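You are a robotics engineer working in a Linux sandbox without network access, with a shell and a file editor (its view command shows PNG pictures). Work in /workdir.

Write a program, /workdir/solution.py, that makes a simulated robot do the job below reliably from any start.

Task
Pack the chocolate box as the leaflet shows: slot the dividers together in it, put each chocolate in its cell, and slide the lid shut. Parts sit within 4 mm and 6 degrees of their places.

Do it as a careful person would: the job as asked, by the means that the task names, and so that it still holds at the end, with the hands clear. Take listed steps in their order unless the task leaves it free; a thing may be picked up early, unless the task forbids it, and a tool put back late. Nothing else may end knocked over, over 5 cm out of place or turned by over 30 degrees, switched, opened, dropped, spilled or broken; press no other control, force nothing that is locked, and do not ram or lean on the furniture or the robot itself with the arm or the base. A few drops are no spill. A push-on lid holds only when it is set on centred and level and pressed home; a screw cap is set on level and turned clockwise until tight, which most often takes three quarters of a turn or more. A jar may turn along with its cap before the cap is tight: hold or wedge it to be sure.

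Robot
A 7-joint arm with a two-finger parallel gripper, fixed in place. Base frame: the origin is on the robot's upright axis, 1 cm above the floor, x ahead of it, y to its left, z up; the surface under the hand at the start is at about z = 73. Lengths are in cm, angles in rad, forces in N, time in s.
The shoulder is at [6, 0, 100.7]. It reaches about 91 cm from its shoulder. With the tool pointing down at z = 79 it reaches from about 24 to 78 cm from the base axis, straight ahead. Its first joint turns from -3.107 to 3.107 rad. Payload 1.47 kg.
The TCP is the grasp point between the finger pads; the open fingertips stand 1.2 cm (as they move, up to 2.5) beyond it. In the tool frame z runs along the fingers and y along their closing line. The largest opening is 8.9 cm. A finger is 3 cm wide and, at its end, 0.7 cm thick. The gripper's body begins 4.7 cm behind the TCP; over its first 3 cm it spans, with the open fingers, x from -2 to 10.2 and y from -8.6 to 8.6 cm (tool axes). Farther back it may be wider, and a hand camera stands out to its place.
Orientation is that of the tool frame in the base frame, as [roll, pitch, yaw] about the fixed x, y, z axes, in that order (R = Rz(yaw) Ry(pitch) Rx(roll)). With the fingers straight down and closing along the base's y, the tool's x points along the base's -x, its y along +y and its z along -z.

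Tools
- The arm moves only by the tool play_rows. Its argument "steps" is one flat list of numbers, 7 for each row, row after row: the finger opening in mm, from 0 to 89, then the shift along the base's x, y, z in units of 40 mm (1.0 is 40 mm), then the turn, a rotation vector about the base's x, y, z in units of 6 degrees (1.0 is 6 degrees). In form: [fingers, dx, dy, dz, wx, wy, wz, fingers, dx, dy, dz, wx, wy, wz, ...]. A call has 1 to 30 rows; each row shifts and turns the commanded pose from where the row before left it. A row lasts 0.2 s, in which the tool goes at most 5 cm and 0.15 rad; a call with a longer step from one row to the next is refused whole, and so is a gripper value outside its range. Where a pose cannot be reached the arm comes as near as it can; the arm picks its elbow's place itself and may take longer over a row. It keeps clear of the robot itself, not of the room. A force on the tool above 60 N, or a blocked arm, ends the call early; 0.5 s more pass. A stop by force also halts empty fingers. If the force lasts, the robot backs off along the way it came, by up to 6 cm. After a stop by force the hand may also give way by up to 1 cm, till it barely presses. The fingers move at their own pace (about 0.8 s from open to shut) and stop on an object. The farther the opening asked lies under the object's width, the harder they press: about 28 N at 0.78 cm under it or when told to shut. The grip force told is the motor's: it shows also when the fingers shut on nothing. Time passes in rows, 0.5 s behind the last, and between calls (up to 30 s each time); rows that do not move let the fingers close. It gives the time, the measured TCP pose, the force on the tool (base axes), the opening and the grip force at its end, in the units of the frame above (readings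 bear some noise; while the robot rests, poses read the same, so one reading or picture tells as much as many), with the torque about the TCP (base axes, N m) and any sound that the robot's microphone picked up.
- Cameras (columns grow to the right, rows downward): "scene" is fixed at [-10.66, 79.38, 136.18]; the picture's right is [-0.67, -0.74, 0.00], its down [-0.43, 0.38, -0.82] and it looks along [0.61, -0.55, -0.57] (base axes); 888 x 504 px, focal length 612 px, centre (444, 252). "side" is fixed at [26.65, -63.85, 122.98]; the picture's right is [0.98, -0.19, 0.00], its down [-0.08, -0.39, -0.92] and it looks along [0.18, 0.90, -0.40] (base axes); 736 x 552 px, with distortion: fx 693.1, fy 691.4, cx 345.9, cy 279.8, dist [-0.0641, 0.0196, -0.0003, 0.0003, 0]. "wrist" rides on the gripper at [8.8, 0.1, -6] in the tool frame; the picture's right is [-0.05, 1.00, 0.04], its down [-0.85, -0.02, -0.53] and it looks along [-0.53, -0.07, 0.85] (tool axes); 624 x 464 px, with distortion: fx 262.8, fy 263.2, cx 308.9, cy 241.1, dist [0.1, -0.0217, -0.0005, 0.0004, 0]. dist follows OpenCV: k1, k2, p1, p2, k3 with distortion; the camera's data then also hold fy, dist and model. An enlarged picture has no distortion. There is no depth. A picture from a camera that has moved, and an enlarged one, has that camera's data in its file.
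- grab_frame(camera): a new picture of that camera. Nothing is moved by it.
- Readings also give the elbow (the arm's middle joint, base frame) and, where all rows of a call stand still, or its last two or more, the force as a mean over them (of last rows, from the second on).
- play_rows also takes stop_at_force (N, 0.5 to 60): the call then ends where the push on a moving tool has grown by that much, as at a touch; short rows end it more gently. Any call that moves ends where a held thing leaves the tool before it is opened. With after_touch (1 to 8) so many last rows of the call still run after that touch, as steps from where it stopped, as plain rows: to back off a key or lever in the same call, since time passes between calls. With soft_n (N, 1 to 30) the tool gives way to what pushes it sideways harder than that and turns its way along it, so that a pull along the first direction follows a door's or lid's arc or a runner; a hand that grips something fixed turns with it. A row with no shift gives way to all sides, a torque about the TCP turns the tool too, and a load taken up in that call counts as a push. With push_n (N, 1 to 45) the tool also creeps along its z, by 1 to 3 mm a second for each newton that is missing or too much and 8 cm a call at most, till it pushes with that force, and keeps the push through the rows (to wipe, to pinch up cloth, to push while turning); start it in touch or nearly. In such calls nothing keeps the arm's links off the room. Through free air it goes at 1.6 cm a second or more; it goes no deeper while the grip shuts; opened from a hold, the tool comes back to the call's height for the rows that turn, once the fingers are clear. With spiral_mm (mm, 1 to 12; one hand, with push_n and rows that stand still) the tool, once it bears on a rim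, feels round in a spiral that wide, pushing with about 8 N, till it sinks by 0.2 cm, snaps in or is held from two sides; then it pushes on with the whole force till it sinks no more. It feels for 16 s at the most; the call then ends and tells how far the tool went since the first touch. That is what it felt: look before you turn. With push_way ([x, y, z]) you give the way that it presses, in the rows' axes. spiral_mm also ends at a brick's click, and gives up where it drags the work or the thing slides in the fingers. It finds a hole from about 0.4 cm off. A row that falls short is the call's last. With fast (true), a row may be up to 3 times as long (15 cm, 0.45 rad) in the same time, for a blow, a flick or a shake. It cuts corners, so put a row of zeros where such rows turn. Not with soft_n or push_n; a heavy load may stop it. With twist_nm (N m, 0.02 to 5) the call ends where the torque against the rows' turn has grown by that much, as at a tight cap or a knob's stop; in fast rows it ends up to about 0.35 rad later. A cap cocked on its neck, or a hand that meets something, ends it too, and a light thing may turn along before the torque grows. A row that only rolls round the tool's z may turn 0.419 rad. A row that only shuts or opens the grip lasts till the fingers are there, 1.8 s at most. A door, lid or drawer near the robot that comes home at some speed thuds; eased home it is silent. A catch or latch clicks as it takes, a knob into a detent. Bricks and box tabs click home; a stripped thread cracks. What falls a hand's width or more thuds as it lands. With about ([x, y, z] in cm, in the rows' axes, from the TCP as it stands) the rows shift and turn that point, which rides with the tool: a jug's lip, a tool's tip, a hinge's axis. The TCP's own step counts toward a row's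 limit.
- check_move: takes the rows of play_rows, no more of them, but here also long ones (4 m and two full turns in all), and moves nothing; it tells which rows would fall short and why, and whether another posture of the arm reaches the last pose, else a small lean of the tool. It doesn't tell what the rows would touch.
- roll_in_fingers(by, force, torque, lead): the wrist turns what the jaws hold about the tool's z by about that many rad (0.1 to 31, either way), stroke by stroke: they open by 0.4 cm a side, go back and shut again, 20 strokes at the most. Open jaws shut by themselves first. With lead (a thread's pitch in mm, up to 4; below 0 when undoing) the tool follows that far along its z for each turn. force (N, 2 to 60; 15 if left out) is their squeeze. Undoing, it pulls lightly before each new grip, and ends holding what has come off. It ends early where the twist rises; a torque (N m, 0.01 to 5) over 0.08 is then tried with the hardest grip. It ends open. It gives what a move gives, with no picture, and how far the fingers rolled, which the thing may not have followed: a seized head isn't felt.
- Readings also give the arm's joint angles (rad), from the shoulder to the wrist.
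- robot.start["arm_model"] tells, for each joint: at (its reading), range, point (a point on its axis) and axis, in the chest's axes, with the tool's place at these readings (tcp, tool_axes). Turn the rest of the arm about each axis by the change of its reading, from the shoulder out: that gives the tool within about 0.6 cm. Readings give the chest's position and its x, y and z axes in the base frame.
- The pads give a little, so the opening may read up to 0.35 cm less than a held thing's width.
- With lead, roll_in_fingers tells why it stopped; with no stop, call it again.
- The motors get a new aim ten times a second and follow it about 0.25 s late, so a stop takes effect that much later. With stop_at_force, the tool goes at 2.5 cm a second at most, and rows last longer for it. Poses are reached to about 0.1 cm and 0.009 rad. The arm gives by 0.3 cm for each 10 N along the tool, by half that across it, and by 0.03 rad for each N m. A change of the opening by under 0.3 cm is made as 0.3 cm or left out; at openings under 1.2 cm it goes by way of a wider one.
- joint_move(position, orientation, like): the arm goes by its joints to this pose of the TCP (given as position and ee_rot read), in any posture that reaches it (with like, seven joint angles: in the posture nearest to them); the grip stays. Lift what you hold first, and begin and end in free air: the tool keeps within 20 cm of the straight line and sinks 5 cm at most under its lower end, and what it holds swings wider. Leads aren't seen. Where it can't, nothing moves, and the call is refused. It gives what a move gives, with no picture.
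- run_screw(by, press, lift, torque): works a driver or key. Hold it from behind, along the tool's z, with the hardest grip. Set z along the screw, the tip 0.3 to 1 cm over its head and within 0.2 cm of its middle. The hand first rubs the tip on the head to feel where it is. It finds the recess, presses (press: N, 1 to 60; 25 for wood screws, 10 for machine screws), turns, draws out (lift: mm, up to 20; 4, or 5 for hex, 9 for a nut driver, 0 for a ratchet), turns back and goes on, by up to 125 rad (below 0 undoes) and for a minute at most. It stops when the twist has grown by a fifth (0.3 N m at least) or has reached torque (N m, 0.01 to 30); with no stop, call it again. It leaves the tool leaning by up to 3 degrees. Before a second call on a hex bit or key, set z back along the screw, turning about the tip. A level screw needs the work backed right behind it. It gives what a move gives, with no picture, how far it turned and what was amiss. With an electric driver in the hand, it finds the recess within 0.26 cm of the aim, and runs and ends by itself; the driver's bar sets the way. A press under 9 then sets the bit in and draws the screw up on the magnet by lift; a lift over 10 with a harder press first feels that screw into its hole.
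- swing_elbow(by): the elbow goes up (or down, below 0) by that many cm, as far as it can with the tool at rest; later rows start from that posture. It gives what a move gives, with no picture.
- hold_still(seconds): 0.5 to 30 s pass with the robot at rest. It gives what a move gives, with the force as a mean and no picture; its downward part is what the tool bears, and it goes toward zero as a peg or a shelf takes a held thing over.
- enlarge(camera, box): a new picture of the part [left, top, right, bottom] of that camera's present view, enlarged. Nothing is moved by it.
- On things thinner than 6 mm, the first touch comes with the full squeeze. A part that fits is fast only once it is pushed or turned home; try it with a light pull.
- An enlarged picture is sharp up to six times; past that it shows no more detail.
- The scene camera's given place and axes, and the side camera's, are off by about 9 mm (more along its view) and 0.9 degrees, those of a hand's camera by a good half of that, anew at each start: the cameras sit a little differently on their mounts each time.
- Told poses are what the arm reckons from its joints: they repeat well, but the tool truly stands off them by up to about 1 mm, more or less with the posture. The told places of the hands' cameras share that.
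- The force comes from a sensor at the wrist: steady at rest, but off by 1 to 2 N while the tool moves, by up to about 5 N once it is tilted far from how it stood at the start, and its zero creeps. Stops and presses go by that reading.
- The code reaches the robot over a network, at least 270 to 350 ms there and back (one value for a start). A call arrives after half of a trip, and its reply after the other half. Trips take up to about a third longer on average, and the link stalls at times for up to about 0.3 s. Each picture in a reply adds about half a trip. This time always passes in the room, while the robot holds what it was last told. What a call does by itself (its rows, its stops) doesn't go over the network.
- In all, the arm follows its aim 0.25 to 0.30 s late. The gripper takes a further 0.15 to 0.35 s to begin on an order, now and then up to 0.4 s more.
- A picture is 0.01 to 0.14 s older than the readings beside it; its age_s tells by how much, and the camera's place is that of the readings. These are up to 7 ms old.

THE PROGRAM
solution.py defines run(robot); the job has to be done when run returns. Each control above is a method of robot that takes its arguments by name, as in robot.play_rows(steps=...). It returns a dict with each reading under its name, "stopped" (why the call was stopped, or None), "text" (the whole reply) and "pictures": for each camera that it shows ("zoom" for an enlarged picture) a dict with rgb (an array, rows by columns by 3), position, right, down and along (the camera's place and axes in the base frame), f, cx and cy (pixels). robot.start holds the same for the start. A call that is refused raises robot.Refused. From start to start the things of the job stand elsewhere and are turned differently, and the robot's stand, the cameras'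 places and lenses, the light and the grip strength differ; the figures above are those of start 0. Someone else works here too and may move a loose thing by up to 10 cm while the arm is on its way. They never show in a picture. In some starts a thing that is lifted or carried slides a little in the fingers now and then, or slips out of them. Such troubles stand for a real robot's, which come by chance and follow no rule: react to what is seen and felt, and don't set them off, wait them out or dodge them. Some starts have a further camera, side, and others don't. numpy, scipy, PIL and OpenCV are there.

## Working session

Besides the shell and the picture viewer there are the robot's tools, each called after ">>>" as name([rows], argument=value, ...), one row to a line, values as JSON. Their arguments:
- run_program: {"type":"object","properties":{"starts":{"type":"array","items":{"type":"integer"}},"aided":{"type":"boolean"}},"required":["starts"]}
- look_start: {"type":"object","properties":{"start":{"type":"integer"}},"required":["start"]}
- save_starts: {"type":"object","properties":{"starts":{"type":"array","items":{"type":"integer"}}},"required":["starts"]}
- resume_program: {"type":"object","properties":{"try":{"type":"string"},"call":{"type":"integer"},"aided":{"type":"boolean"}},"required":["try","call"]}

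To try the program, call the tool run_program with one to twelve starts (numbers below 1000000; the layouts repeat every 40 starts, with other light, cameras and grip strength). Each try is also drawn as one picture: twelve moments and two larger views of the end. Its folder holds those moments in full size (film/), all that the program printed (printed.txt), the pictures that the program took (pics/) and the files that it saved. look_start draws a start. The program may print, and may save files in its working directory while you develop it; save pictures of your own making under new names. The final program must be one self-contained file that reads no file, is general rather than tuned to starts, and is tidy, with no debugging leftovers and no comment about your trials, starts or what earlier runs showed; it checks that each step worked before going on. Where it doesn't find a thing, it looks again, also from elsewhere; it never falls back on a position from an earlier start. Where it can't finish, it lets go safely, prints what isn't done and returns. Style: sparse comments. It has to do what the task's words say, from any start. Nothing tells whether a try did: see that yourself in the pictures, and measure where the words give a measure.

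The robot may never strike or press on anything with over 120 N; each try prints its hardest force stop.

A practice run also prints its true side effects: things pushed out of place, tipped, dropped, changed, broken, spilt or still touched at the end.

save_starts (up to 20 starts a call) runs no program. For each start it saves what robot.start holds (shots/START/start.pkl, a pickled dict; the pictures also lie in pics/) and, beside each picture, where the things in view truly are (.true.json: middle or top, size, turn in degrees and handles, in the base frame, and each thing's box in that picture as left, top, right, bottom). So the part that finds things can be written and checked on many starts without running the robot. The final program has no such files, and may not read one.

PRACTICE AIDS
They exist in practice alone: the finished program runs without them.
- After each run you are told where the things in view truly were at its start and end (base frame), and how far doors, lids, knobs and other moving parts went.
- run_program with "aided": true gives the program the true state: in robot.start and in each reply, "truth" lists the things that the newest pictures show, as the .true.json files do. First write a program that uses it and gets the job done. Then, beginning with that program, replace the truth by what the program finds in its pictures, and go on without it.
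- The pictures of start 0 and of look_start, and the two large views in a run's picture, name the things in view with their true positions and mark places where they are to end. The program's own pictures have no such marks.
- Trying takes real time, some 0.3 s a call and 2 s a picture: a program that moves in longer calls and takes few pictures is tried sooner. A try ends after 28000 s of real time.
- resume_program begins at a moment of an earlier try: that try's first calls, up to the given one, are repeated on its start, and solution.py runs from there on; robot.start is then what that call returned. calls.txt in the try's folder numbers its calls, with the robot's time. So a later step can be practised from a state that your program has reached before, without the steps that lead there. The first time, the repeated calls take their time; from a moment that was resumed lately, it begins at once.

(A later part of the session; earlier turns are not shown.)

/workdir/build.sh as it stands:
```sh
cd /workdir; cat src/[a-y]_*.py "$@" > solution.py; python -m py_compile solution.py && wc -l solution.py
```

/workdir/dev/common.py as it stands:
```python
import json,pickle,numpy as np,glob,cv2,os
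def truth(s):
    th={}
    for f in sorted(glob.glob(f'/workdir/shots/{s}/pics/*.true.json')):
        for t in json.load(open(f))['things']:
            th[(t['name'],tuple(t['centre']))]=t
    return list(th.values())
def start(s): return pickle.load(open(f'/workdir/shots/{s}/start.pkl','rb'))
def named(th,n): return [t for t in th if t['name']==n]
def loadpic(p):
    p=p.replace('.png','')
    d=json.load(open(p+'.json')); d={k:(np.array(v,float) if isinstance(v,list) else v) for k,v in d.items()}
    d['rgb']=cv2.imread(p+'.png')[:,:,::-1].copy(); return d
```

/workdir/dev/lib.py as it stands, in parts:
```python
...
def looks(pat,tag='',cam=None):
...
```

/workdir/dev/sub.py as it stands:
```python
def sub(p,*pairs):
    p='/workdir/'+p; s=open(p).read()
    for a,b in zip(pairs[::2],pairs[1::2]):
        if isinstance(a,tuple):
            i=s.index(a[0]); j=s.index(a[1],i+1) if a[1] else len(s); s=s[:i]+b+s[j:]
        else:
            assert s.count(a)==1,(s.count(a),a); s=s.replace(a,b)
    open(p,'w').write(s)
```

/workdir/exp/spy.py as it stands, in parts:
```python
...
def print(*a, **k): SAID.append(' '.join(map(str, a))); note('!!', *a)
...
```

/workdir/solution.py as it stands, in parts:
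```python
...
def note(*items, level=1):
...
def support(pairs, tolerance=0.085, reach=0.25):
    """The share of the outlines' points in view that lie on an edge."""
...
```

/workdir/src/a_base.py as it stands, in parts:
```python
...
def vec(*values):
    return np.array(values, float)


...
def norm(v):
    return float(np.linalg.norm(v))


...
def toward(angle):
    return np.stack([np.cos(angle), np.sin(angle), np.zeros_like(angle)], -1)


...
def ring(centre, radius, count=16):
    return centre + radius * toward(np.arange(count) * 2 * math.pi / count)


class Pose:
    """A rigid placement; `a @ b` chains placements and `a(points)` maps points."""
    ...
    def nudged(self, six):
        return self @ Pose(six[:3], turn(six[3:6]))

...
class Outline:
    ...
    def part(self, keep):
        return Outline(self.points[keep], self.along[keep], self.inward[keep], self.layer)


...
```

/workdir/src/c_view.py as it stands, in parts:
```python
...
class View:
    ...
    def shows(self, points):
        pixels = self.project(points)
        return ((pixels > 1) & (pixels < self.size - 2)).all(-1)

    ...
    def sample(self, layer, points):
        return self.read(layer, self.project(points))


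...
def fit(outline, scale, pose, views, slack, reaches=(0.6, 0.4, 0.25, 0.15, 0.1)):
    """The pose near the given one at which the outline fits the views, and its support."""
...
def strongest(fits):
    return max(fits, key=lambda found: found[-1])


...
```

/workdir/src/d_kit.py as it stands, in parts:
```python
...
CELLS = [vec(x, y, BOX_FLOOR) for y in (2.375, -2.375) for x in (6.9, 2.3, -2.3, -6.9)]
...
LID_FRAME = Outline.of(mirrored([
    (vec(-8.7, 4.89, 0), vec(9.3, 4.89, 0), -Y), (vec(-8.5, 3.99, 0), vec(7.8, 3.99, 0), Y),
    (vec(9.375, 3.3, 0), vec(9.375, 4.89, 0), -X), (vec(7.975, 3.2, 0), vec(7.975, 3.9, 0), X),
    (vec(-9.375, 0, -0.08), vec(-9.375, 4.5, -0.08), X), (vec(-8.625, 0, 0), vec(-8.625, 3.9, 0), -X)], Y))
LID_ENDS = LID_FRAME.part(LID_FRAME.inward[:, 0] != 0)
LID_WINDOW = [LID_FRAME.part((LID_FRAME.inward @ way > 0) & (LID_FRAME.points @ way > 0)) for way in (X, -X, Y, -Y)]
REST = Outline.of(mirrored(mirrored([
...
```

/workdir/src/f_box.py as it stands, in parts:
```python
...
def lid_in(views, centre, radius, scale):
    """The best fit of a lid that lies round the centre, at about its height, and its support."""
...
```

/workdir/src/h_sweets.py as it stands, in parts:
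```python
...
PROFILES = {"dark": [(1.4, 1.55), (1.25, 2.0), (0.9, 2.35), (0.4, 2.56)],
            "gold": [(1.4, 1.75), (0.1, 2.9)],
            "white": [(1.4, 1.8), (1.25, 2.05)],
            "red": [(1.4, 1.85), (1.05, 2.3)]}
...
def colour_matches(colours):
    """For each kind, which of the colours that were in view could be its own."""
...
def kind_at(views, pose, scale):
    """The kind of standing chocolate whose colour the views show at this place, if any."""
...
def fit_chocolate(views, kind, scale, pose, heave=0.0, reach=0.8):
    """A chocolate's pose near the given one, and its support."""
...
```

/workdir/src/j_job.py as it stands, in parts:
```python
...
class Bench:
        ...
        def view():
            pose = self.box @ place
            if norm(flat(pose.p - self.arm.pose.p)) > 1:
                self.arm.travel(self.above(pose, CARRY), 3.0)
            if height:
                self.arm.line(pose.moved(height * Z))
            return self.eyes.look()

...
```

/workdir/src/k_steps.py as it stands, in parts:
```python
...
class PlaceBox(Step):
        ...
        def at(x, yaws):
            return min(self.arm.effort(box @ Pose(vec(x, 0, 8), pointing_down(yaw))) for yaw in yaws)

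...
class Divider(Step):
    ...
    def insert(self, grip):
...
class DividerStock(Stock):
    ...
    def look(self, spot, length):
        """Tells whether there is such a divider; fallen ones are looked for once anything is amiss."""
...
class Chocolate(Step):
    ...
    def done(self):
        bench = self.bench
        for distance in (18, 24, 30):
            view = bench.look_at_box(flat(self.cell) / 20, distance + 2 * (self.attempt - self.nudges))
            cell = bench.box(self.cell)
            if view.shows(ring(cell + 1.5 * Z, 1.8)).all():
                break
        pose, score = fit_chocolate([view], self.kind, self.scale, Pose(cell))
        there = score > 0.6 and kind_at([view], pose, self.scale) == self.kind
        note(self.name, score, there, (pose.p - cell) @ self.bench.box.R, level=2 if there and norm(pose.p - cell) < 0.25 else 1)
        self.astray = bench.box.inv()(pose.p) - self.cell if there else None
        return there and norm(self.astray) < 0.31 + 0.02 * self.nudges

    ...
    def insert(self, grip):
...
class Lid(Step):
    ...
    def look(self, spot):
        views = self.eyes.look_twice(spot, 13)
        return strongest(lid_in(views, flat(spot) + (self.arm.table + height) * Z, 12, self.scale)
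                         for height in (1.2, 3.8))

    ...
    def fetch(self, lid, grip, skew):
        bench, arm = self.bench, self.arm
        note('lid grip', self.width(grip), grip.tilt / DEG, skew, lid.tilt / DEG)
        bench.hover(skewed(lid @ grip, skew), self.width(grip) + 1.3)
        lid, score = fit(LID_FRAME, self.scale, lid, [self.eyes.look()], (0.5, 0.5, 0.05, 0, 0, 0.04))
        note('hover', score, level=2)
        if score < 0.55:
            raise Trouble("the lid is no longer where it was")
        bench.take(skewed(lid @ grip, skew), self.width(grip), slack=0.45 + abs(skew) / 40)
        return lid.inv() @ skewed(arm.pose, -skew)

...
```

View /workdir/viz/m.png

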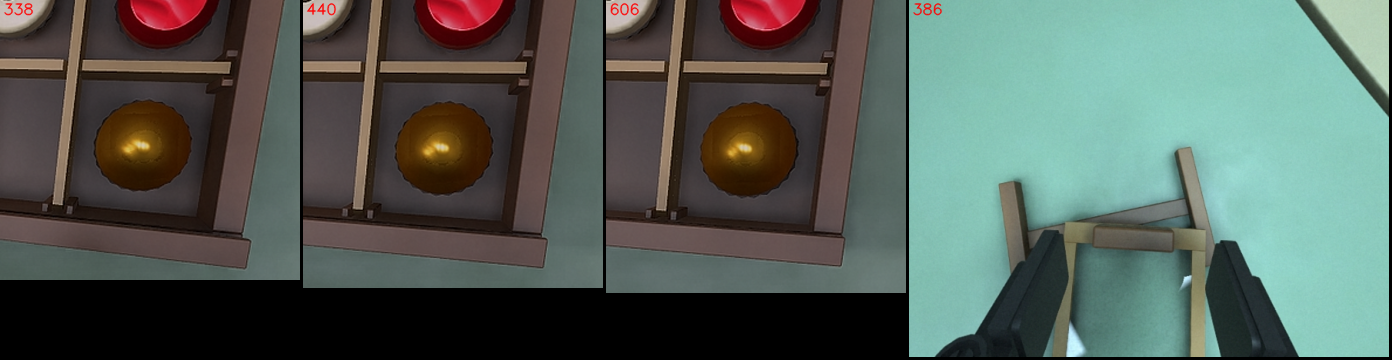

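```bash
cd /workdir/dev && export OMP_NUM_THREADS=1 OPENBLAS_NUM_THREADS=1; grep -n "def colour_matches" -A12 ../src/h_sweets.py; grep -n "colour_matches" ../src/*.py; cat > t_126b.py <<'E'
from lib import *
N=[]
for l in looks('073_start126','Chocolate.done'):
    if 'gold' in l.step:
        i=int(l.step.split()[1])-1; pose=Pose(l.box(l.scale*CELLS[i])); pose,s=fit_chocolate([l.view],'gold',l.scale,pose)
        c=l.view.sample(l.view.colour,np.vstack([pose(l.scale * ring(1.85 * Z, radius)) for radius in (0.6, 0.85, 1.1, 1.2)]))
        N.append(dict(kind='gold',tag='done',col=c))
        if l.call<450: print(l.call,np.median(c,0),np.percentile(c[:,1]/c[:,0],(10,50,90)),np.percentile(c[:,2]/c[:,0],(10,50,90)),{k:round(m.mean(),2) for k,m in colour_matches(c).items()})
pickle.dump(N,open('kind126.pkl','wb'))
O=pickle.load(open('kind3.pkl','rb'))
for k in PROFILES:
    M=np.array([np.nanmedian(np.c_[o['col'][:,1]/(o['col'][:,0]+1),o['col'][:,2]/(o['col'][:,0]+1),o['col'][:,2]/(o['col'][:,1]+1)],0) for o in O if o['kind']==k and o['tag']!='survey' and np.isfinite(o['col']).all()])
    print(k,len(M),*['%s %s'%(n,np.percentile(M[:,i],(0,1,50,99,100)).round(2)) for i,n in enumerate(('g/r','b/r','b/g'))])
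E
python t_126b.py
```

```text
27:def colour_matches(colours):
28-    """For each kind, which of the colours that were in view could be its own."""
29-    r, g, b = colours = colours[np.isfinite(colours).all(1)].T
30-    bright = colours.max(0)
31-    vivid, yellowness = 1 - (colours.min(0) + 5) / (bright + 5), (g - b) / np.maximum(r - b, 1)
32-    return {"red": (vivid > 0.55) & (yellowness < 0.32) & (r > 55),
33-            "gold": (vivid > 0.5) & (yellowness > 0.42) & (r > 0.85 * g) & (g > 45),
34-            "white": (vivid < 0.3) & (g > 110) & (r > 0.85 * g),
35-            "dark": (vivid < 0.7) & (bright < 125) & (r > 0.95 * b)}
36-
37-
38-def kind_at(views, pose, scale):
39-    """The kind of standing chocolate whose colour the views show at this place, if any."""
../src/h_sweets.py:27:def colour_matches(colours):
../src/h_sweets.py:41:    matches = colour_matches(np.vstack([view.sample(view.colour, spots) for view in views]))
../src/h_sweets.py:108:    shares = [np.append(colour_matches(part)[sort], [0.8] * 10).mean() for part, sort in ((cup, "dark"), (top, kind))]
../src/h_sweets.py:144:        matches = colour_matches(np.vstack([view.sample(view.colour, disc) for view in views]))
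288 [72.771 40.094  2.096] [0.463 0.549 0.626] [0.005 0.028 0.081] {'red': 0.0, 'gold': 0.31, 'white': 0.0, 'dark': 0.0}
294 [73.461 40.858  2.161] [0.475 0.546 0.625] [0.003 0.027 0.079] {'red': 0.0, 'gold': 0.33, 'white': 0.0, 'dark': 0.0}
300 [81.234 45.759  2.824] [0.487 0.555 0.63 ] [0.004 0.037 0.085] {'red': 0.0, 'gold': 0.52, 'white': 0.0, 'dark': 0.0}
338 [68.304 37.626  1.897] [0.454 0.531 0.63 ] [0.004 0.032 0.085] {'red': 0.0, 'gold': 0.28, 'white': 0.0, 'dark': 0.0}
440 [69.109 37.691  1.663] [0.461 0.529 0.63 ] [0.002 0.027 0.083] {'red': 0.0, 'gold': 0.28, 'white': 0.0, 'dark': 0.0}
dark 1160 g/r [0.53 0.58 0.79 0.9  0.92] b/r [0.34 0.38 0.7  0.85 0.88] b/g [0.48 0.6  0.85 1.03 1.04]
gold 967 g/r [0.53 0.59 0.81 0.96 1.01] b/r [0.01 0.01 0.24 0.42 0.48] b/g [0.01 0.02 0.3  0.5  0.56]
white 1244 g/r [0.85 0.86 1.   1.11 1.12] b/r [0.7  0.73 0.92 1.02 1.08] b/g [0.76 0.79 0.9  1.03 1.07]
red 1016 g/r [0.09 0.13 0.27 0.5  0.58] b/r [0.02 0.03 0.25 0.52 0.59] b/g [0.06 0.13 0.84 1.89 1.98]
```

```bash
cd /workdir/dev && export OMP_NUM_THREADS=1 OPENBLAS_NUM_THREADS=1; cat t_kind3.py
```

```text
from lib import *
H=dict(dark=1.3,gold=1.47,white=1.1,red=1.17); out=[]
for l in looks('02,03,04,05,06','',cam='wrist'):
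    tag='find' if any('Platter.find' in t for t in l.tags[:4]) else 'done' if any('Chocolate.done' in t for t in l.tags) else 'survey' if any('Bench.survey' in t for t in l.tags) else None
    if not tag or not l.truth: continue
    for t in l.truth:
        kind=t['name'].split()[0]
        if kind not in H or t['tilt']>5: continue
        s=t['size'][2]/2/H[kind]; s=min(max(s,.92),1); pose=Pose(vec(*t['centre'])-H[kind]*s*Z)
        if not l.view.shows(ring(pose(2*Z),1.5)).all(): continue
        if tag=='done' and norm(flat(l.box(l.scale*CELLS[int(l.step.split()[1])-1])-pose.p))>1: continue
        if tag!='done' and l.box and (abs(l.box.inv()(pose.p))<BOX_HALF)[:2].all(): continue
        if tag=='find' and hash((l.run,l.call))%3: continue
        pose,score=fit_chocolate([l.view],kind,s,pose,reach=1.2 if tag=='survey' else .4)
        if score<.7: continue
        spots=np.vstack([pose(s*ring(1.85*Z,r)) for r in (0.6,0.85,1.1,1.2)])
        out.append(dict(run=l.run,call=l.call,kind=kind,tag=tag,col=l.view.sample(l.view.colour,spots),im=draw(l.view,[],l.run[:3]+l.run[9:],90,ring(pose(2*Z),2.2))))
pickle.dump(out,open('kind3.pkl','wb')); print(len(out),len({o['run'][9:] for o in out}))
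```

```bash
cd /workdir/dev && export OMP_NUM_THREADS=1 OPENBLAS_NUM_THREADS=1; sed -e "s/'02,03,04,05,06'/'064,073'/" -e "s/kind3.pkl/kind5.pkl/" t_kind3.py > t_kind5.py; python t_kind5.py; cat > t_kind6.py <<'E'
from lib import *
from collections import Counter
O=[o for o in pickle.load(open('kind3.pkl','rb')) if o['run'][:3]!='064']+pickle.load(open('kind5.pkl','rb'))
for o in O: o['col']=o['col'][np.isfinite(o['col']).all(1)]
O=[o for o in O if len(o['col'])>=40 and o['tag']!='survey' and o['run']!='064_start95']
def new(colours):
    r, g, b = colours = colours.T
    bright = colours.max(0)
    vivid, yellowness = 1 - (colours.min(0) + 5) / (bright + 5), (g - b) / np.maximum(r - b, 1)
    return {"red": (vivid > 0.55) & (yellowness < 0.32) & (r > 55),
            "gold": (vivid > np.where(g > 45, 0.5, 0.7)) & (yellowness > 0.42) & (r > 0.85 * g),
            "white": (vivid < 0.3) & (g > 110) & (r > 0.85 * g),
            "dark": (vivid < 0.7) & (bright < 125) & (r > 0.95 * b)}
def kind(f,c):
    m=f(c); return next((k for k,l in {"gold": 0.33, "dark": 0.65, "red": 0.2, "white": 0.6}.items() if m[k].mean()>l),None)
for f in (colour_matches,new):
    for gain in (1,.8,.65,1.25):
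        print(f.__name__[:3],gain,len(O),dict(Counter(o['kind'][0]+'>'+str(k)[0] for o in O for k in [kind(f,np.minimum(o['col']*gain,255))] if k!=o['kind'])))
for k in PROFILES:
    print(k,np.percentile([np.median(o['col'].max(1)) for o in O if o['kind']==k],(0,.5,5,50,95,99.5,100)).round())
E
python t_kind6.py
```

```text
1572 15
col 1 5077 {'g>N': 11}
col 0.8 5077 {'g>d': 2, 'g>N': 23, 'w>d': 2}
col 0.65 5077 {'g>N': 101, 'w>d': 203, 'g>d': 26, 'r>N': 2, 'r>d': 1, 'w>N': 2}
col 1.25 5077 {'g>N': 1}
new 1 5077 {}
new 0.8 5077 {'g>d': 1, 'w>d': 2}
new 0.65 5077 {'w>d': 203, 'g>d': 12, 'r>N': 2, 'r>d': 1, 'w>N': 2}
new 1.25 5077 {'d>g': 2}
dark [29. 33. 40. 57. 73. 85. 92.]
gold [ 60.  68.  80. 112. 146. 177. 189.]
white [137. 160. 178. 228. 255. 255. 255.]
red [ 94. 110. 130. 183. 231. 246. 249.]
```

```bash
cd /workdir && python - <<'E'
import sys; sys.path.insert(0,'dev')
from sub import sub
sub('src/h_sweets.py','''(vivid > 0.5) & (yellowness > 0.42) & (r > 0.85 * g) & (g > 45),''','''(vivid > np.where(g > 45, 0.5, 0.7)) & (yellowness > 0.42) & (r > 0.85 * g),''')
sub('src/k_steps.py','''        there = score > 0.6 and kind_at([view], pose, self.scale) == self.kind
''','''        kind = kind_at([view], pose, self.scale)
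        there = score > 0.6 and kind == self.kind or score > 0.9 and kind is None and self.released
''')
E
cd dev; export OMP_NUM_THREADS=1 OPENBLAS_NUM_THREADS=1; cat > t_hov.py <<'E'
from lib import *
R=[]; rng=np.random.default_rng(0)
for l in looks('05,06,073','Lid.fetch'):
    T={t['name']:t for t in l.truth}
    if 'sliding lid' not in T: continue
    S=[k for k in looks(l.run,'Lid.find') if k.call<l.call][-2:]
    lid,sc=strongest(lid_in([s.view for s in S],vec(*T['sliding lid']['centre'][:2],l.table+h),12,l.scale) for h in (1.2,3.8))
    if sc<.65 or norm(lid.p[:2]-T['sliding lid']['centre'][:2])>.6: continue
    vis=l.view.shows(LID_FRAME.at(lid,l.scale).points).mean(); away=l.tool.x@lid.x>.5
    if not away: continue
    near=LID_FRAME.part(LID_FRAME.points[:,0]>2)
    f=lambda o,p: fit(o,l.scale,p,[l.view],(0.5,0.5,0.05,0,0,0.04))
    W=[lid.nudged(np.r_[rng.uniform(2,8)*toward(rng.uniform(0,7)),0,0,rng.uniform(-.4,.4)]) for _ in range(20)]
    print(l.run,l.call,'vis %.2f'%vis,*['| %.2f %.2f wrong %.2f'%(f(o,lid)[1],norm(f(o,lid)[0](8.5*X)-lid(8.5*X)),max(f(o,w)[1] for w in W)) for o in (LID_FRAME,near)])
E
timeout 560 python t_hov.py
```

```text
050_start20 41 vis 0.56 | 1.00 0.12 wrong 0.13 | 1.00 0.08 wrong 0.19
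050_start20 149 vis 0.56 | 0.98 0.11 wrong 0.13 | 1.00 0.10 wrong 0.22
050_start40 45 vis 0.74 | 1.00 0.10 wrong 0.09 | 1.00 0.10 wrong 0.19
058_start66 353 vis 1.00 | 0.96 0.22 wrong 0.51 | 0.96 0.19 wrong 0.43
058_start66 381 vis 1.00 | 1.00 0.14 wrong 0.62 | 1.00 0.13 wrong 0.14
058_start66 408 vis 1.00 | 0.99 0.19 wrong 0.63 | 0.96 0.18 wrong 0.56
058_start70 369 vis 0.55 | 1.00 0.11 wrong 0.66 | 1.00 0.10 wrong 0.70
064_start100 383 vis 0.43 | 0.64 0.09 wrong 0.20 | 0.93 0.09 wrong 0.33
073_start100 386 vis 0.38 | 0.53 0.10 wrong 0.48 | 0.92 0.10 wrong 0.33
073_start100 395 vis 0.38 | 0.53 0.08 wrong 0.36 | 0.92 0.08 wrong 0.19
073_start100 404 vis 0.38 | 0.53 0.08 wrong 0.22 | 0.92 0.08 wrong 0.53
073_start100 414 vis 0.38 | 0.53 0.07 wrong 0.25 | 0.92 0.07 wrong 0.25
073_start100 425 vis 0.38 | 0.57 0.06 wrong 0.09 | 0.96 0.05 wrong 0.13
```

```bash
cd /workdir && python - <<'E'
import sys; sys.path.insert(0,'dev')
from sub import sub
sub('src/d_kit.py','''LID_WINDOW =''','''LID_HEAD = LID_FRAME.part(LID_FRAME.points[:, 0] > 2)
LID_WINDOW =''')
sub('src/k_steps.py','''        lid, score = fit(LID_FRAME, self.scale, lid, [self.eyes.look()], (0.5, 0.5, 0.05, 0, 0, 0.04))
        note('hover', score, level=2)
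        if score < 0.55:
''','''        view = self.eyes.look()
        lid, score = fit(LID_FRAME, self.scale, lid, [view], (0.5, 0.5, 0.05, 0, 0, 0.04))
        note('hover', score, level=2)
        if score < 0.55 and support([(view, LID_HEAD.at(lid, self.scale))]) < 0.75:
''')
E
python final.py && cp solution.py dev/final_v3.py; bash build.sh exp/spy.py; df -h /workdir | tail -1
```

```text
used once: []
2428 lines
2534 solution.py
/dev/vda        252G   15G   67G  18% /
```

>>> run_program(starts=[110,111,112,113,114,115,116,117,118,119,102,103], aided=true)

```text
start 110: the program ran to its end; ended at 968 s after 519 calls; force stops 0; side effects: none; picture: runs/074_start110/film.png
truly, at the start (base frame, cm): chocolate box middle [38.1, 39.6, 75.8], turned 7.0 degrees; long divider middle [8.5, 55.9, 75.5], turned 37.0 degrees; short divider middle [9.2, 52.7, 75.5], turned -151.0 degrees; short divider middle [10.1, 50.5, 75.5], turned -149.0 degrees; short divider middle [12.0, 47.2, 75.5], turned -149.0 degrees; dark chocolate truffle middle [48.9, 16.1, 75.4], turned 171.0 degrees; gold foil praline middle [49.0, 21.1, 75.6], turned 39.0 degrees; white chocolate praline middle [60.6, 7.7, 75.2], turned -59.0 degrees; red foil praline middle [44.7, 16.0, 75.3], turned -88.0 degrees; white chocolate praline middle [50.6, 9.9, 75.2], turned -79.0 degrees; red foil praline middle [57.3, 12.1, 75.3], turned 121.0 degrees; dark chocolate truffle middle [53.4, 18.1, 75.4], turned -180.0 degrees; gold foil praline middle [52.6, 4.1, 75.6], turned 169.0 degrees; sliding lid middle [64.4, 31.8, 75.7], turned 26.0 degrees; chocolate platter middle [52.1, 12.9, 73.8], turned -57.0 degrees; lid rest middle [65.4, 30.9, 74.1], turned -27.0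 degrees
truly, at the end (base frame, cm): chocolate box middle [37.2, 40.2, 75.8], turned -23.0 degrees; long divider middle [37.2, 40.2, 75.4], turned -23.0 degrees; short divider middle [33.0, 41.9, 75.4], turned 68.0 degrees; short divider middle [37.2, 40.2, 75.4], turned -113.0 degrees; short divider middle [41.4, 38.4, 75.4], turned -113.0 degrees; dark chocolate truffle middle [38.5, 37.2, 75.3], turned -139.0 degrees; gold foil praline middle [42.6, 35.4, 75.4], turned 118.0 degrees; white chocolate praline middle [30.1, 40.6, 75.0], turned -48.0 degrees; red foil praline middle [34.2, 39.0, 75.1], turned -40.0 degrees; white chocolate praline middle [40.3, 41.6, 75.0], turned -28.0 degrees; red foil praline middle [44.6, 39.8, 75.1], turned 133.0 degrees; dark chocolate truffle middle [31.8, 44.9, 75.3], turned 99.0 degrees; gold foil praline middle [36.2, 43.2, 75.4], turned -120.0 degrees; sliding lid middle [37.6, 40.1, 78.2], turned -23.0 degrees; chocolate platter middle [52.1, 12.9, 73.8], turned -57.0 degrees; lid rest middle [65.4, 30.8, 74.1], turned -27.0 degrees
0 troubles; The box is packed and its lid is shut.

start 111: the program ran to its end; ended at 885 s after 315 calls; force stops 0; side effects: none; picture: runs/074_start111/film.png
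truly, at the start (base frame, cm): chocolate box middle [26.8, 33.0, 75.8], turned 152.0 degrees; long divider middle [13.7, 61.2, 75.5], turned 21.0 degrees; short divider middle [13.1, 58.2, 75.5], turned -168.0 degrees; short divider middle [14.0, 56.3, 75.5], turned -161.0 degrees; short divider middle [15.5, 50.4, 74.9], turned -165.0 degrees; dark chocolate truffle middle [46.0, 11.5, 75.5], turned -147.0 degrees; gold foil praline middle [36.8, 16.4, 75.6], turned 63.0 degrees; white chocolate praline middle [40.6, 15.6, 75.2], turned -39.0 degrees; red foil praline middle [50.9, 14.8, 75.3], turned 173.0 degrees; white chocolate praline middle [45.8, 17.3, 75.2], turned 106.0 degrees; red foil praline middle [42.0, 20.3, 75.3], turned -80.0 degrees; dark chocolate truffle middle [56.2, 5.7, 75.5], turned -69.0 degrees; gold foil praline middle [50.1, 6.9, 75.6], turned -24.0 degrees; sliding lid middle [58.0, 20.4, 75.8], turned 123.0 degrees; chocolate platter middle [46.7, 13.1, 74.0], turned -50.0 degrees; lid rest middle [59.4, 19.3, 74.2], turned -41.0 degrees
truly, at the end (base frame, cm): chocolate box middle [26.9, 33.0, 75.8], turned 151.0 degrees; long divider middle [26.9, 33.0, 75.4], turned -29.0 degrees; short divider middle [16.0, 58.4, 74.9], turned -158.0 degrees; short divider middle [26.9, 33.0, 75.4], turned 61.0 degrees; short divider middle [23.1, 35.1, 75.4], turned 61.0 degrees; dark chocolate truffle middle [46.0, 11.5, 75.5], turned -147.0 degrees; gold foil praline middle [36.8, 16.4, 75.6], turned 63.0 degrees; white chocolate praline middle [40.6, 15.6, 75.2], turned -39.0 degrees; red foil praline middle [50.9, 14.8, 75.3], turned 173.0 degrees; white chocolate praline middle [45.8, 17.3, 75.2], turned 106.0 degrees; red foil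 praline middle [42.0, 20.3, 75.3], turned -80.0 degrees; dark chocolate truffle middle [56.2, 5.7, 75.5], turned -69.0 degrees; gold foil praline middle [50.1, 6.9, 75.6], turned -24.0 degrees; sliding lid middle [58.0, 20.4, 75.8], turned 123.0 degrees; chocolate platter middle [46.7, 13.1, 74.0], turned -50.0 degrees; lid rest middle [59.4, 19.3, 74.2], turned -41.0 degrees
9 troubles; Not done from this step on. Short divider 3: it did not work after several attempts.

start 112: the program ran to its end; ended at 825 s after 425 calls; force stops 0; side effects: none; picture: runs/074_start112/film.png
truly, at the start (base frame, cm): chocolate box middle [35.8, 31.8, 76.2], turned 80.0 degrees; long divider middle [7.9, 56.1, 75.3], turned 56.0 degrees; short divider middle [10.7, 51.4, 75.9], turned -129.0 degrees; short divider middle [17.8, 48.9, 75.9], turned -128.0 degrees; short divider middle [18.7, 44.8, 75.9], turned -130.0 degrees; dark chocolate truffle middle [47.6, 8.0, 75.8], turned -103.0 degrees; gold foil praline middle [53.1, 1.1, 75.9], turned 66.0 degrees; white chocolate praline middle [49.6, 3.6, 75.6], turned -54.0 degrees; red foil praline middle [57.3, -6.6, 75.7], turned -61.0 degrees; white chocolate praline middle [56.3, 8.3, 75.6], turned 134.0 degrees; red foil praline middle [59.9, -3.3, 75.7], turned 48.0 degrees; dark chocolate truffle middle [51.1, 14.5, 75.8], turned -28.0 degrees; gold foil praline middle [58.9, 4.2, 75.9], turned 28.0 degrees; sliding lid middle [67.5, 17.8, 76.1], turned -66.0 degrees; chocolate platter middle [54.5, 4.1, 74.3], turned -57.0 degrees
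truly, at the end (base frame, cm): chocolate box middle [36.4, 29.2, 76.2], turned 100.0 degrees; long divider middle [36.4, 29.2, 75.8], turned 100.0 degrees; short divider middle [35.7, 33.4, 75.8], turned -170.0 degrees; short divider middle [36.4, 29.2, 75.8], turned -170.0 degrees; short divider middle [37.2, 24.9, 75.8], turned -170.0 degrees; dark chocolate truffle middle [38.3, 31.8, 75.7], turned -60.0 degrees; gold foil praline middle [37.3, 35.9, 75.9], turned 20.0 degrees; white chocolate praline middle [39.7, 23.1, 75.5], turned 91.0 degrees; red foil praline middle [39.0, 27.4, 75.6], turned -52.0 degrees; white chocolate praline middle [33.8, 30.9, 75.5], turned 156.0 degrees; red foil praline middle [32.9, 35.2, 75.6], turned 13.0 degrees; dark chocolate truffle middle [35.4, 22.5, 75.7], turned 14.0 degrees; gold foil praline middle [34.6, 26.7, 75.9], turned 40.0 degrees; sliding lid middle [36.3, 29.5, 78.5], turned 100.0 degrees; divider block middle [14.2, 50.1, 74.7], turned -43.0 degrees; chocolate box leaflet middle [57.5, 57.1, 86.6], turned -38.0 degrees
0 troubles; The box is packed and its lid is shut.

start 113: the program ran to its end; ended at 791 s after 408 calls; force stops 0; side effects: none; picture: runs/074_start113/film.png
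truly, at the start (base frame, cm): chocolate box middle [28.2, 53.8, 76.3], turned 9.0 degrees; long divider middle [3.3, 73.0, 76.0], turned 61.0 degrees; short divider middle [7.9, 66.7, 76.0], turned -122.0 degrees; short divider middle [10.6, 66.6, 76.0], turned -121.0 degrees; short divider middle [13.8, 64.7, 76.0], turned -121.0 degrees; dark chocolate truffle middle [42.9, 26.9, 75.9], turned 103.0 degrees; gold foil praline middle [49.8, 20.3, 76.0], turned -8.0 degrees; white chocolate praline middle [44.8, 22.3, 75.6], turned 87.0 degrees; red foil praline middle [53.8, 17.1, 75.7], turned 92.0 degrees; white chocolate praline middle [48.6, 28.7, 75.6], turned -26.0 degrees; red foil praline middle [58.2, 19.0, 75.7], turned 133.0 degrees; dark chocolate truffle middle [44.2, 33.1, 75.9], turned 74.0 degrees; gold foil praline middle [56.1, 24.4, 76.0], turned -102.0 degrees; sliding lid middle [55.1, 43.7, 76.2], turned -49.0 degrees; divider block middle [9.0, 67.6, 74.8], turned -31.0 degrees
truly, at the end (base frame, cm): chocolate box middle [26.4, 54.8, 76.3], turned -18.0 degrees; long divider middle [26.5, 54.8, 75.9], turned -18.0 degrees; short divider middle [26.4, 54.8, 75.9], turned -108.0 degrees; short divider middle [22.1, 56.2, 75.9], turned -108.0 degrees; short divider middle [30.7, 53.4, 75.9], turned -108.0 degrees; dark chocolate truffle middle [27.8, 51.8, 75.8], turned 104.0 degrees; gold foil praline middle [32.2, 50.5, 75.9], turned -68.0 degrees; white chocolate praline middle [19.2, 54.8, 75.5], turned 85.0 degrees; red foil praline middle [23.7, 53.3, 75.6], turned 142.0 degrees; white chocolate praline middle [29.3, 56.4, 75.5], turned 16.0 degrees; red foil praline middle [33.7, 54.9, 75.6], turned 143.0 degrees; dark chocolate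 truffle middle [20.7, 59.2, 75.8], turned 147.0 degrees; gold foil praline middle [25.0, 57.8, 75.9], turned -62.0 degrees; sliding lid middle [26.8, 54.6, 78.7], turned -18.0 degrees; lid rest middle [59.2, 42.3, 74.6], turned -20.0 degrees; chocolate platter middle [50.7, 24.1, 74.3], turned -42.0 degrees
0 troubles; The box is packed and its lid is shut.

start 114: the program ran to its end; ended at 855 s after 441 calls; force stops 0; side effects: none; picture: runs/074_start114/film.png
truly, at the start (base frame, cm): chocolate box middle [49.5, 31.5, 77.0], turned -158.0 degrees; long divider middle [23.2, 53.9, 76.6], turned 81.0 degrees; short divider middle [28.2, 53.0, 76.6], turned -99.0 degrees; short divider middle [31.7, 52.4, 76.6], turned -99.0 degrees; short divider middle [35.2, 51.8, 76.6], turned -99.0 degrees; dark chocolate truffle middle [57.0, -1.0, 76.6], turned 94.0 degrees; gold foil praline middle [45.7, 7.1, 76.7], turned 37.0 degrees; white chocolate praline middle [49.5, 3.7, 76.4], turned 130.0 degrees; red foil praline middle [57.3, -6.1, 76.5], turned -69.0 degrees; white chocolate praline middle [56.0, 6.7, 76.4], turned -48.0 degrees; red foil praline middle [62.1, -6.3, 76.5], turned -4.0 degrees; dark chocolate truffle middle [53.3, 12.0, 76.6], turned 159.0 degrees; gold foil praline middle [53.0, -1.3, 76.7], turned -140.0 degrees; sliding lid middle [62.8, 15.6, 76.9], turned 118.0 degrees; divider block middle [29.9, 52.7, 75.5], turned -9.0 degrees; lid rest middle [61.6, 17.4, 75.4], turned -76.0 degrees
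truly, at the end (base frame, cm): chocolate box middle [54.6, 31.9, 77.0], turned -167.0 degrees; long divider middle [54.5, 31.9, 76.5], turned 13.0 degrees; short divider middle [54.5, 31.9, 76.5], turned 103.0 degrees; short divider middle [50.3, 31.0, 76.5], turned 103.0 degrees; short divider middle [58.8, 32.8, 76.5], turned 102.0 degrees; dark chocolate truffle middle [51.9, 33.5, 76.4], turned 19.0 degrees; gold foil praline middle [47.6, 32.5, 76.6], turned -7.0 degrees; white chocolate praline middle [53.0, 29.2, 76.2], turned 56.0 degrees; red foil praline middle [56.1, 34.5, 76.3], turned -157.0 degrees; white chocolate praline middle [60.5, 35.4, 76.2], turned -12.0 degrees; red foil praline middle [48.9, 28.5, 76.3], turned 67.0 degrees; dark chocolate truffle middle [61.3, 31.2, 76.4], turned -69.0 degrees; gold foil praline middle [57.1, 30.2, 76.6], turned 128.0 degrees; sliding lid middle [54.2, 31.8, 79.2], turned -167.0 degrees; lid rest middle [61.6, 17.5, 75.4], turned -76.0 degrees; chocolate platter middle [54.4, 1.5, 75.1], turned -57.0 degrees
0 troubles; The box is packed and its lid is shut.

start 115: the program ran to its end; ended at 867 s after 446 calls; force stops 0; side effects: none; picture: runs/074_start115/film.png
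truly, at the start (base frame, cm): chocolate box middle [45.7, 31.6, 76.0], turned 38.0 degrees; long divider middle [41.5, 57.8, 75.6], turned -5.0 degrees; short divider middle [43.2, 50.6, 75.7], turned 163.0 degrees; short divider middle [43.9, 48.2, 75.7], turned 168.0 degrees; short divider middle [43.8, 45.8, 75.7], turned 166.0 degrees; dark chocolate truffle middle [43.2, 10.1, 75.6], turned 141.0 degrees; gold foil praline middle [46.6, -1.7, 75.7], turned -100.0 degrees; white chocolate praline middle [43.2, 3.4, 75.4], turned 159.0 degrees; red foil praline middle [49.2, 7.5, 75.5], turned -47.0 degrees; white chocolate praline middle [45.1, -11.7, 75.4], turned -123.0 degrees; red foil praline middle [51.4, 1.7, 75.5], turned 166.0 degrees; dark chocolate truffle middle [50.5, -8.5, 75.6], turned 60.0 degrees; gold foil praline middle [50.6, -2.6, 75.7], turned -9.0 degrees; sliding lid middle [79.3, 3.9, 75.7], turned 48.0 degrees; divider block middle [44.3, 50.0, 74.5], turned -102.0 degrees; chocolate platter middle [48.4, 0.0, 74.1], turned -83.0 degrees
truly, at the end (base frame, cm): chocolate box middle [46.4, 28.8, 76.0], turned 108.0 degrees; long divider middle [46.4, 28.8, 75.6], turned -72.0 degrees; short divider middle [46.4, 28.7, 75.6], turned -162.0 degrees; short divider middle [47.8, 24.6, 75.6], turned -162.0 degrees; short divider middle [45.1, 32.9, 75.6], turned 18.0 degrees; dark chocolate truffle middle [47.9, 31.5, 75.5], turned 144.0 degrees; gold foil praline middle [45.0, 26.0, 75.6], turned -90.0 degrees; white chocolate praline middle [50.7, 23.3, 75.2], turned -49.0 degrees; red foil praline middle [42.2, 34.2, 75.3], turned -105.0 degrees; white chocolate praline middle [43.6, 30.1, 75.2], turned -88.0 degrees; red foil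 praline middle [49.3, 27.4, 75.3], turned -168.0 degrees; dark chocolate truffle middle [46.4, 22.0, 75.5], turned 129.0 degrees; gold foil praline middle [46.4, 35.7, 75.6], turned 30.0 degrees; sliding lid middle [46.3, 29.1, 78.2], turned 108.0 degrees; divider block middle [44.3, 50.0, 74.5], turned -102.0 degrees; chocolate platter middle [48.4, 0.0, 74.1], turned -83.0 degrees
1 troubles; The box is packed and its lid is shut.

start 116: the program ran to its end; ended at 1954 s after 871 calls; force stops 0; side effects: none; picture: runs/074_start116/film.png
truly, at the start (base frame, cm): chocolate box middle [18.3, 40.8, 76.9], turned 2.0 degrees; long divider middle [-0.7, 72.4, 76.5], turned 23.0 degrees; short divider middle [-2.5, 68.2, 76.5], turned -173.0 degrees; short divider middle [0.7, 63.3, 76.5], turned -166.0 degrees; short divider middle [1.5, 59.8, 76.5], turned 14.0 degrees; dark chocolate truffle middle [32.2, 23.2, 76.5], turned 88.0 degrees; gold foil praline middle [40.9, 18.4, 76.6], turned -22.0 degrees; white chocolate praline middle [36.9, 23.4, 76.2], turned 110.0 degrees; red foil praline middle [49.1, 14.7, 76.3], turned -13.0 degrees; white chocolate praline middle [37.9, 28.0, 76.2], turned -142.0 degrees; red foil praline middle [51.2, 19.7, 76.3], turned 162.0 degrees; dark chocolate truffle middle [32.4, 30.1, 76.5], turned 2.0 degrees; gold foil praline middle [43.8, 24.9, 76.6], turned 2.0 degrees; sliding lid middle [45.8, 45.5, 76.4], turned -8.0 degrees; chocolate platter middle [41.6, 23.6, 74.9], turned -29.0 degrees; lid rest middle [44.8, 43.9, 75.2], turned -73.0 degrees
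truly, at the end (base frame, cm): chocolate box middle [22.3, 44.6, 76.9], turned 4.0 degrees; long divider middle [22.4, 44.6, 76.4], turned -176.0 degrees; short divider middle [17.9, 44.3, 76.4], turned -86.0 degrees; short divider middle [22.4, 44.6, 76.4], turned 94.0 degrees; short divider middle [26.8, 44.9, 76.4], turned -86.0 degrees; dark chocolate truffle middle [24.5, 42.6, 76.4], turned 154.0 degrees; gold foil praline middle [20.1, 46.7, 76.5], turned 49.0 degrees; white chocolate praline middle [15.9, 41.9, 76.1], turned -154.0 degrees; red foil praline middle [28.9, 47.3, 76.2], turned 18.0 degrees; white chocolate praline middle [24.4, 47.0, 76.1], turned -89.0 degrees; red foil praline middle [20.5, 42.3, 76.2], turned -132.0 degrees; dark chocolate truffle middle [15.6, 46.4, 76.4], turned -79.0 degrees; gold foil praline middle [29.1, 42.8, 76.5], turned 103.0 degrees; sliding lid middle [22.7, 44.6, 79.2], turned 4.0 degrees; lid rest middle [44.8, 43.9, 75.2], turned -73.0 degrees; chocolate platter middle [41.6, 23.6, 74.9], turned -29.0 degrees
6 troubles; The box is packed and its lid is shut.

start 117: the program ran to its end; ended at 924 s after 459 calls; force stops 0; side effects: none; picture: runs/074_start117/film.png
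truly, at the start (base frame, cm): chocolate box middle [21.3, 50.5, 75.7], turned -137.0 degrees; long divider middle [3.3, 62.3, 75.4], turned 70.0 degrees; short divider middle [6.4, 61.1, 75.4], turned -117.0 degrees; short divider middle [12.7, 59.7, 75.4], turned -115.0 degrees; short divider middle [15.3, 56.4, 75.4], turned -124.0 degrees; dark chocolate truffle middle [51.7, 15.8, 75.4], turned 96.0 degrees; gold foil praline middle [35.6, 25.2, 75.5], turned -20.0 degrees; white chocolate praline middle [36.7, 19.0, 75.2], turned -23.0 degrees; red foil praline middle [46.5, 21.5, 75.3], turned -138.0 degrees; white chocolate praline middle [39.5, 21.9, 75.2], turned 74.0 degrees; red foil praline middle [43.0, 12.6, 75.3], turned 123.0 degrees; dark chocolate truffle middle [31.7, 22.7, 75.4], turned 50.0 degrees; gold foil praline middle [48.6, 10.3, 75.5], turned -108.0 degrees; sliding lid middle [44.8, 34.9, 75.7], turned -91.0 degrees; divider block middle [10.0, 60.9, 74.2], turned -29.0 degrees
truly, at the end (base frame, cm): chocolate box middle [21.7, 51.4, 75.7], turned -137.0 degrees; long divider middle [21.7, 51.4, 75.3], turned 43.0 degrees; short divider middle [24.8, 54.3, 75.3], turned 133.0 degrees; short divider middle [21.7, 51.4, 75.3], turned 133.0 degrees; short divider middle [18.6, 48.4, 75.3], turned 133.0 degrees; dark chocolate truffle middle [18.7, 51.5, 75.2], turned 33.0 degrees; gold foil praline middle [15.5, 48.6, 75.4], turned -70.0 degrees; white chocolate praline middle [24.9, 57.6, 75.0], turned 35.0 degrees; red foil praline middle [18.5, 45.6, 75.1], turned -80.0 degrees; white chocolate praline middle [21.7, 48.2, 75.0], turned -16.0 degrees; red foil praline middle [21.9, 54.3, 75.1], turned 61.0 degrees; dark chocolate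 truffle middle [27.9, 54.2, 75.2], turned -179.0 degrees; gold foil praline middle [24.9, 51.1, 75.4], turned -169.0 degrees; sliding lid middle [21.5, 51.1, 77.9], turned -137.0 degrees; divider block middle [9.8, 60.9, 74.2], turned -28.0 degrees; chocolate box leaflet middle [38.7, 67.8, 86.1], turned -37.0 degrees
0 troubles; The box is packed and its lid is shut.

start 118: the program ran to its end; ended at 836 s after 430 calls; force stops 0; side effects: none; picture: runs/074_start118/film.png
truly, at the start (base frame, cm): chocolate box middle [24.3, 60.8, 75.9], turned -112.0 degrees; long divider middle [-3.6, 67.1, 75.5], turned 82.0 degrees; short divider middle [-1.5, 66.6, 75.5], turned -101.0 degrees; short divider middle [0.9, 67.1, 75.5], turned -101.0 degrees; short divider middle [5.7, 65.3, 75.5], turned -101.0 degrees; dark chocolate truffle middle [30.7, 33.0, 75.5], turned 165.0 degrees; gold foil praline middle [43.9, 35.1, 75.6], turned -51.0 degrees; white chocolate praline middle [37.5, 30.8, 75.3], turned 174.0 degrees; red foil praline middle [45.9, 30.0, 75.4], turned 2.0 degrees; white chocolate praline middle [38.0, 39.5, 75.3], turned -79.0 degrees; red foil praline middle [53.2, 33.3, 75.4], turned -64.0 degrees; dark chocolate truffle middle [32.4, 41.1, 75.5], turned -177.0 degrees; gold foil praline middle [49.8, 28.0, 75.6], turned 66.0 degrees; sliding lid middle [55.3, 48.5, 75.7], turned -51.0 degrees; chocolate platter middle [41.7, 34.4, 73.9], turned -14.0 degrees; lid rest middle [51.1, 46.3, 74.2], turned -22.0 degrees
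truly, at the end (base frame, cm): chocolate box middle [24.5, 61.5, 75.9], turned -113.0 degrees; long divider middle [24.5, 61.5, 75.4], turned 67.0 degrees; short divider middle [26.2, 65.6, 75.4], turned -23.0 degrees; short divider middle [24.5, 61.5, 75.4], turned 157.0 degrees; short divider middle [22.8, 57.4, 75.4], turned 157.0 degrees; dark chocolate truffle middle [21.6, 60.3, 75.3], turned 91.0 degrees; gold foil praline middle [27.5, 62.6, 75.5], turned -122.0 degrees; white chocolate praline middle [25.8, 58.4, 75.1], turned 107.0 degrees; red foil praline middle [23.4, 64.1, 75.2], turned -62.0 degrees; white chocolate praline middle [24.8, 68.5, 75.1], turned -10.0 degrees; red foil praline middle [24.1, 54.6, 75.2], turned 13.0 degrees; dark chocolate truffle middle [29.2, 66.7, 75.3], turned 143.0 degrees; gold foil praline middle [19.9, 56.4, 75.5], turned 72.0 degrees; sliding lid middle [24.4, 61.2, 78.1], turned -113.0 degrees; chocolate platter middle [41.7, 34.4, 73.9], turned -14.0 degrees; lid rest middle [51.1, 46.4, 74.2], turned -22.0 degrees
1 troubles; The box is packed and its lid is shut.

start 119: the program ran to its end; ended at 845 s after 431 calls; force stops 0; side effects: none; picture: runs/074_start119/film.png
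truly, at the start (base frame, cm): chocolate box middle [38.8, 62.6, 75.4], turned 157.0 degrees; long divider middle [9.9, 70.0, 75.1], turned 34.0 degrees; short divider middle [10.1, 65.6, 75.1], turned -149.0 degrees; short divider middle [14.6, 64.6, 75.1], turned -149.0 degrees; short divider middle [15.0, 62.0, 75.1], turned -147.0 degrees; dark chocolate truffle middle [43.6, 29.5, 75.0], turned 77.0 degrees; gold foil praline middle [51.2, 22.4, 75.2], turned -22.0 degrees; white chocolate praline middle [47.3, 26.2, 74.8], turned -26.0 degrees; red foil praline middle [52.1, 18.5, 74.9], turned 172.0 degrees; white chocolate praline middle [48.2, 32.7, 74.8], turned 68.0 degrees; red foil praline middle [58.8, 22.5, 74.9], turned -175.0 degrees; dark chocolate truffle middle [44.5, 36.1, 75.0], turned -95.0 degrees; gold foil praline middle [56.1, 26.7, 75.2], turned 41.0 degrees; sliding lid middle [58.4, 42.9, 75.1], turned -111.0 degrees; chocolate platter middle [50.4, 27.4, 73.5], turned -45.0 degrees
truly, at the end (base frame, cm): chocolate box middle [37.9, 58.7, 75.4], turned 167.0 degrees; long divider middle [37.9, 58.7, 75.0], turned -13.0 degrees; short divider middle [33.7, 59.7, 75.0], turned 78.0 degrees; short divider middle [42.1, 57.8, 75.0], turned -102.0 degrees; short divider middle [37.9, 58.7, 75.0], turned -102.0 degrees; dark chocolate truffle middle [36.2, 61.4, 74.9], turned 119.0 degrees; gold foil praline middle [32.2, 62.2, 75.0], turned -136.0 degrees; white chocolate praline middle [44.7, 59.5, 74.7], turned -24.0 degrees; red foil praline middle [40.4, 60.4, 74.8], turned -129.0 degrees; white chocolate praline middle [35.3, 57.2, 74.7], turned 103.0 degrees; red foil praline middle [31.3, 58.0, 74.8], turned -176.0 degrees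; dark chocolate truffle middle [43.4, 55.2, 74.9], turned -27.0 degrees; gold foil praline middle [39.5, 56.2, 75.0], turned 85.0 degrees; sliding lid middle [37.6, 58.7, 77.6], turned 167.0 degrees; divider block middle [12.1, 66.5, 73.9], turned -57.0 degrees; lid rest middle [58.5, 45.6, 73.9], turned -27.0 degrees
0 troubles; The box is packed and its lid is shut.

start 102: the program ran to its end; ended at 885 s after 515 calls; force stops 0; side effects: none; picture: runs/074_start102/film.png
truly, at the start (base frame, cm): chocolate box middle [43.9, 43.6, 76.4], turned -51.0 degrees; long divider middle [16.0, 46.2, 76.0], turned 73.0 degrees; short divider middle [17.1, 43.9, 76.0], turned -112.0 degrees; short divider middle [18.5, 41.4, 76.0], turned -103.0 degrees; short divider middle [24.1, 41.1, 76.0], turned -112.0 degrees; dark chocolate truffle middle [33.0, 19.0, 76.0], turned 20.0 degrees; gold foil praline middle [41.6, 12.8, 76.1], turned -79.0 degrees; white chocolate praline middle [36.7, 15.8, 75.8], turned -150.0 degrees; red foil praline middle [47.2, 6.7, 75.9], turned 103.0 degrees; white chocolate praline middle [49.1, 17.0, 75.8], turned -28.0 degrees; red foil praline middle [52.4, 11.8, 75.9], turned 98.0 degrees; dark chocolate truffle middle [43.7, 19.1, 76.0], turned 52.0 degrees; gold foil praline middle [36.7, 23.6, 76.1], turned -79.0 degrees; sliding lid middle [60.9, 29.3, 76.0], turned -150.0 degrees; chocolate platter middle [43.4, 16.7, 74.4], turned -39.0 degrees; lid rest middle [61.6, 27.1, 74.7], turned -67.0 degrees
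truly, at the end (base frame, cm): chocolate box middle [43.5, 44.5, 76.4], turned -52.0 degrees; long divider middle [43.5, 44.5, 75.9], turned -52.0 degrees; short divider middle [40.7, 48.1, 75.9], turned -141.0 degrees; short divider middle [43.5, 44.5, 75.9], turned -141.0 degrees; short divider middle [46.4, 40.9, 75.9], turned -142.0 degrees; dark chocolate truffle middle [43.2, 41.3, 75.8], turned 59.0 degrees; gold foil praline middle [46.0, 37.8, 76.0], turned -15.0 degrees; white chocolate praline middle [37.5, 48.5, 75.6], turned 173.0 degrees; red foil praline middle [40.3, 44.8, 75.7], turned 127.0 degrees; white chocolate praline middle [46.9, 44.2, 75.6], turned -3.0 degrees; red foil praline middle [49.7, 40.5, 75.7], turned 75.0 degrees; dark chocolate truffle middle [41.1, 51.4, 75.8], turned 112.0 degrees; gold foil praline middle [44.1, 47.9, 76.0], turned -68.0 degrees; sliding lid middle [43.8, 44.3, 78.7], turned -52.0 degrees; chocolate platter middle [43.4, 16.7, 74.4], turned -39.0 degrees; lid rest middle [61.6, 27.1, 74.7], turned -66.0 degrees
0 troubles; The box is packed and its lid is shut.

start 103: the program ran to its end; ended at 882 s after 452 calls; force stops 0; side effects: none; picture: runs/074_start103/film.png
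truly, at the start (base frame, cm): chocolate box middle [31.3, 46.3, 76.3], turned 123.0 degrees; long divider middle [8.0, 67.6, 76.0], turned 50.0 degrees; short divider middle [7.9, 64.8, 76.0], turned -141.0 degrees; short divider middle [10.2, 61.8, 76.0], turned -141.0 degrees; short divider middle [11.2, 60.0, 76.0], turned -144.0 degrees; dark chocolate truffle middle [55.6, 21.9, 75.9], turned 36.0 degrees; gold foil praline middle [51.4, 32.0, 76.0], turned -104.0 degrees; white chocolate praline middle [50.9, 26.2, 75.6], turned -89.0 degrees; red foil praline middle [60.1, 20.2, 75.7], turned -94.0 degrees; white chocolate praline middle [55.6, 32.2, 75.6], turned -116.0 degrees; red foil praline middle [47.1, 30.6, 75.7], turned -88.0 degrees; dark chocolate truffle middle [64.1, 24.0, 75.9], turned 164.0 degrees; gold foil praline middle [58.8, 25.6, 76.0], turned -136.0 degrees; sliding lid middle [61.6, 49.6, 76.2], turned -51.0 degrees; chocolate platter middle [55.9, 26.2, 74.3], turned -37.0 degrees
truly, at the end (base frame, cm): chocolate box middle [32.4, 45.9, 76.3], turned 143.0 degrees; long divider middle [32.3, 45.9, 75.9], turned 143.0 degrees; short divider middle [28.7, 48.6, 75.9], turned -127.0 degrees; short divider middle [32.4, 45.9, 75.9], turned -127.0 degrees; short divider middle [36.0, 43.1, 75.9], turned -127.0 degrees; dark chocolate truffle middle [36.4, 40.0, 75.8], turned 93.0 degrees; gold foil praline middle [28.2, 51.8, 75.9], turned -16.0 degrees; white chocolate praline middle [29.1, 45.3, 75.5], turned -62.0 degrees; red foil praline middle [25.5, 48.0, 75.6], turned -97.0 degrees; white chocolate praline middle [39.4, 43.8, 75.5], turned -130.0 degrees; red foil praline middle [35.4, 46.5, 75.6], turned -62.0 degrees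; dark chocolate truffle middle [32.0, 49.1, 75.8], turned -167.0 degrees; gold foil praline middle [32.7, 42.7, 75.9], turned -114.0 degrees; sliding lid middle [32.1, 46.1, 78.6], turned 143.0 degrees; divider block middle [9.0, 63.3, 74.7], turned -51.0 degrees; chocolate platter middle [55.9, 26.2, 74.3], turned -37.0 degrees
0 troubles; The box is packed and its lid is shut.
```

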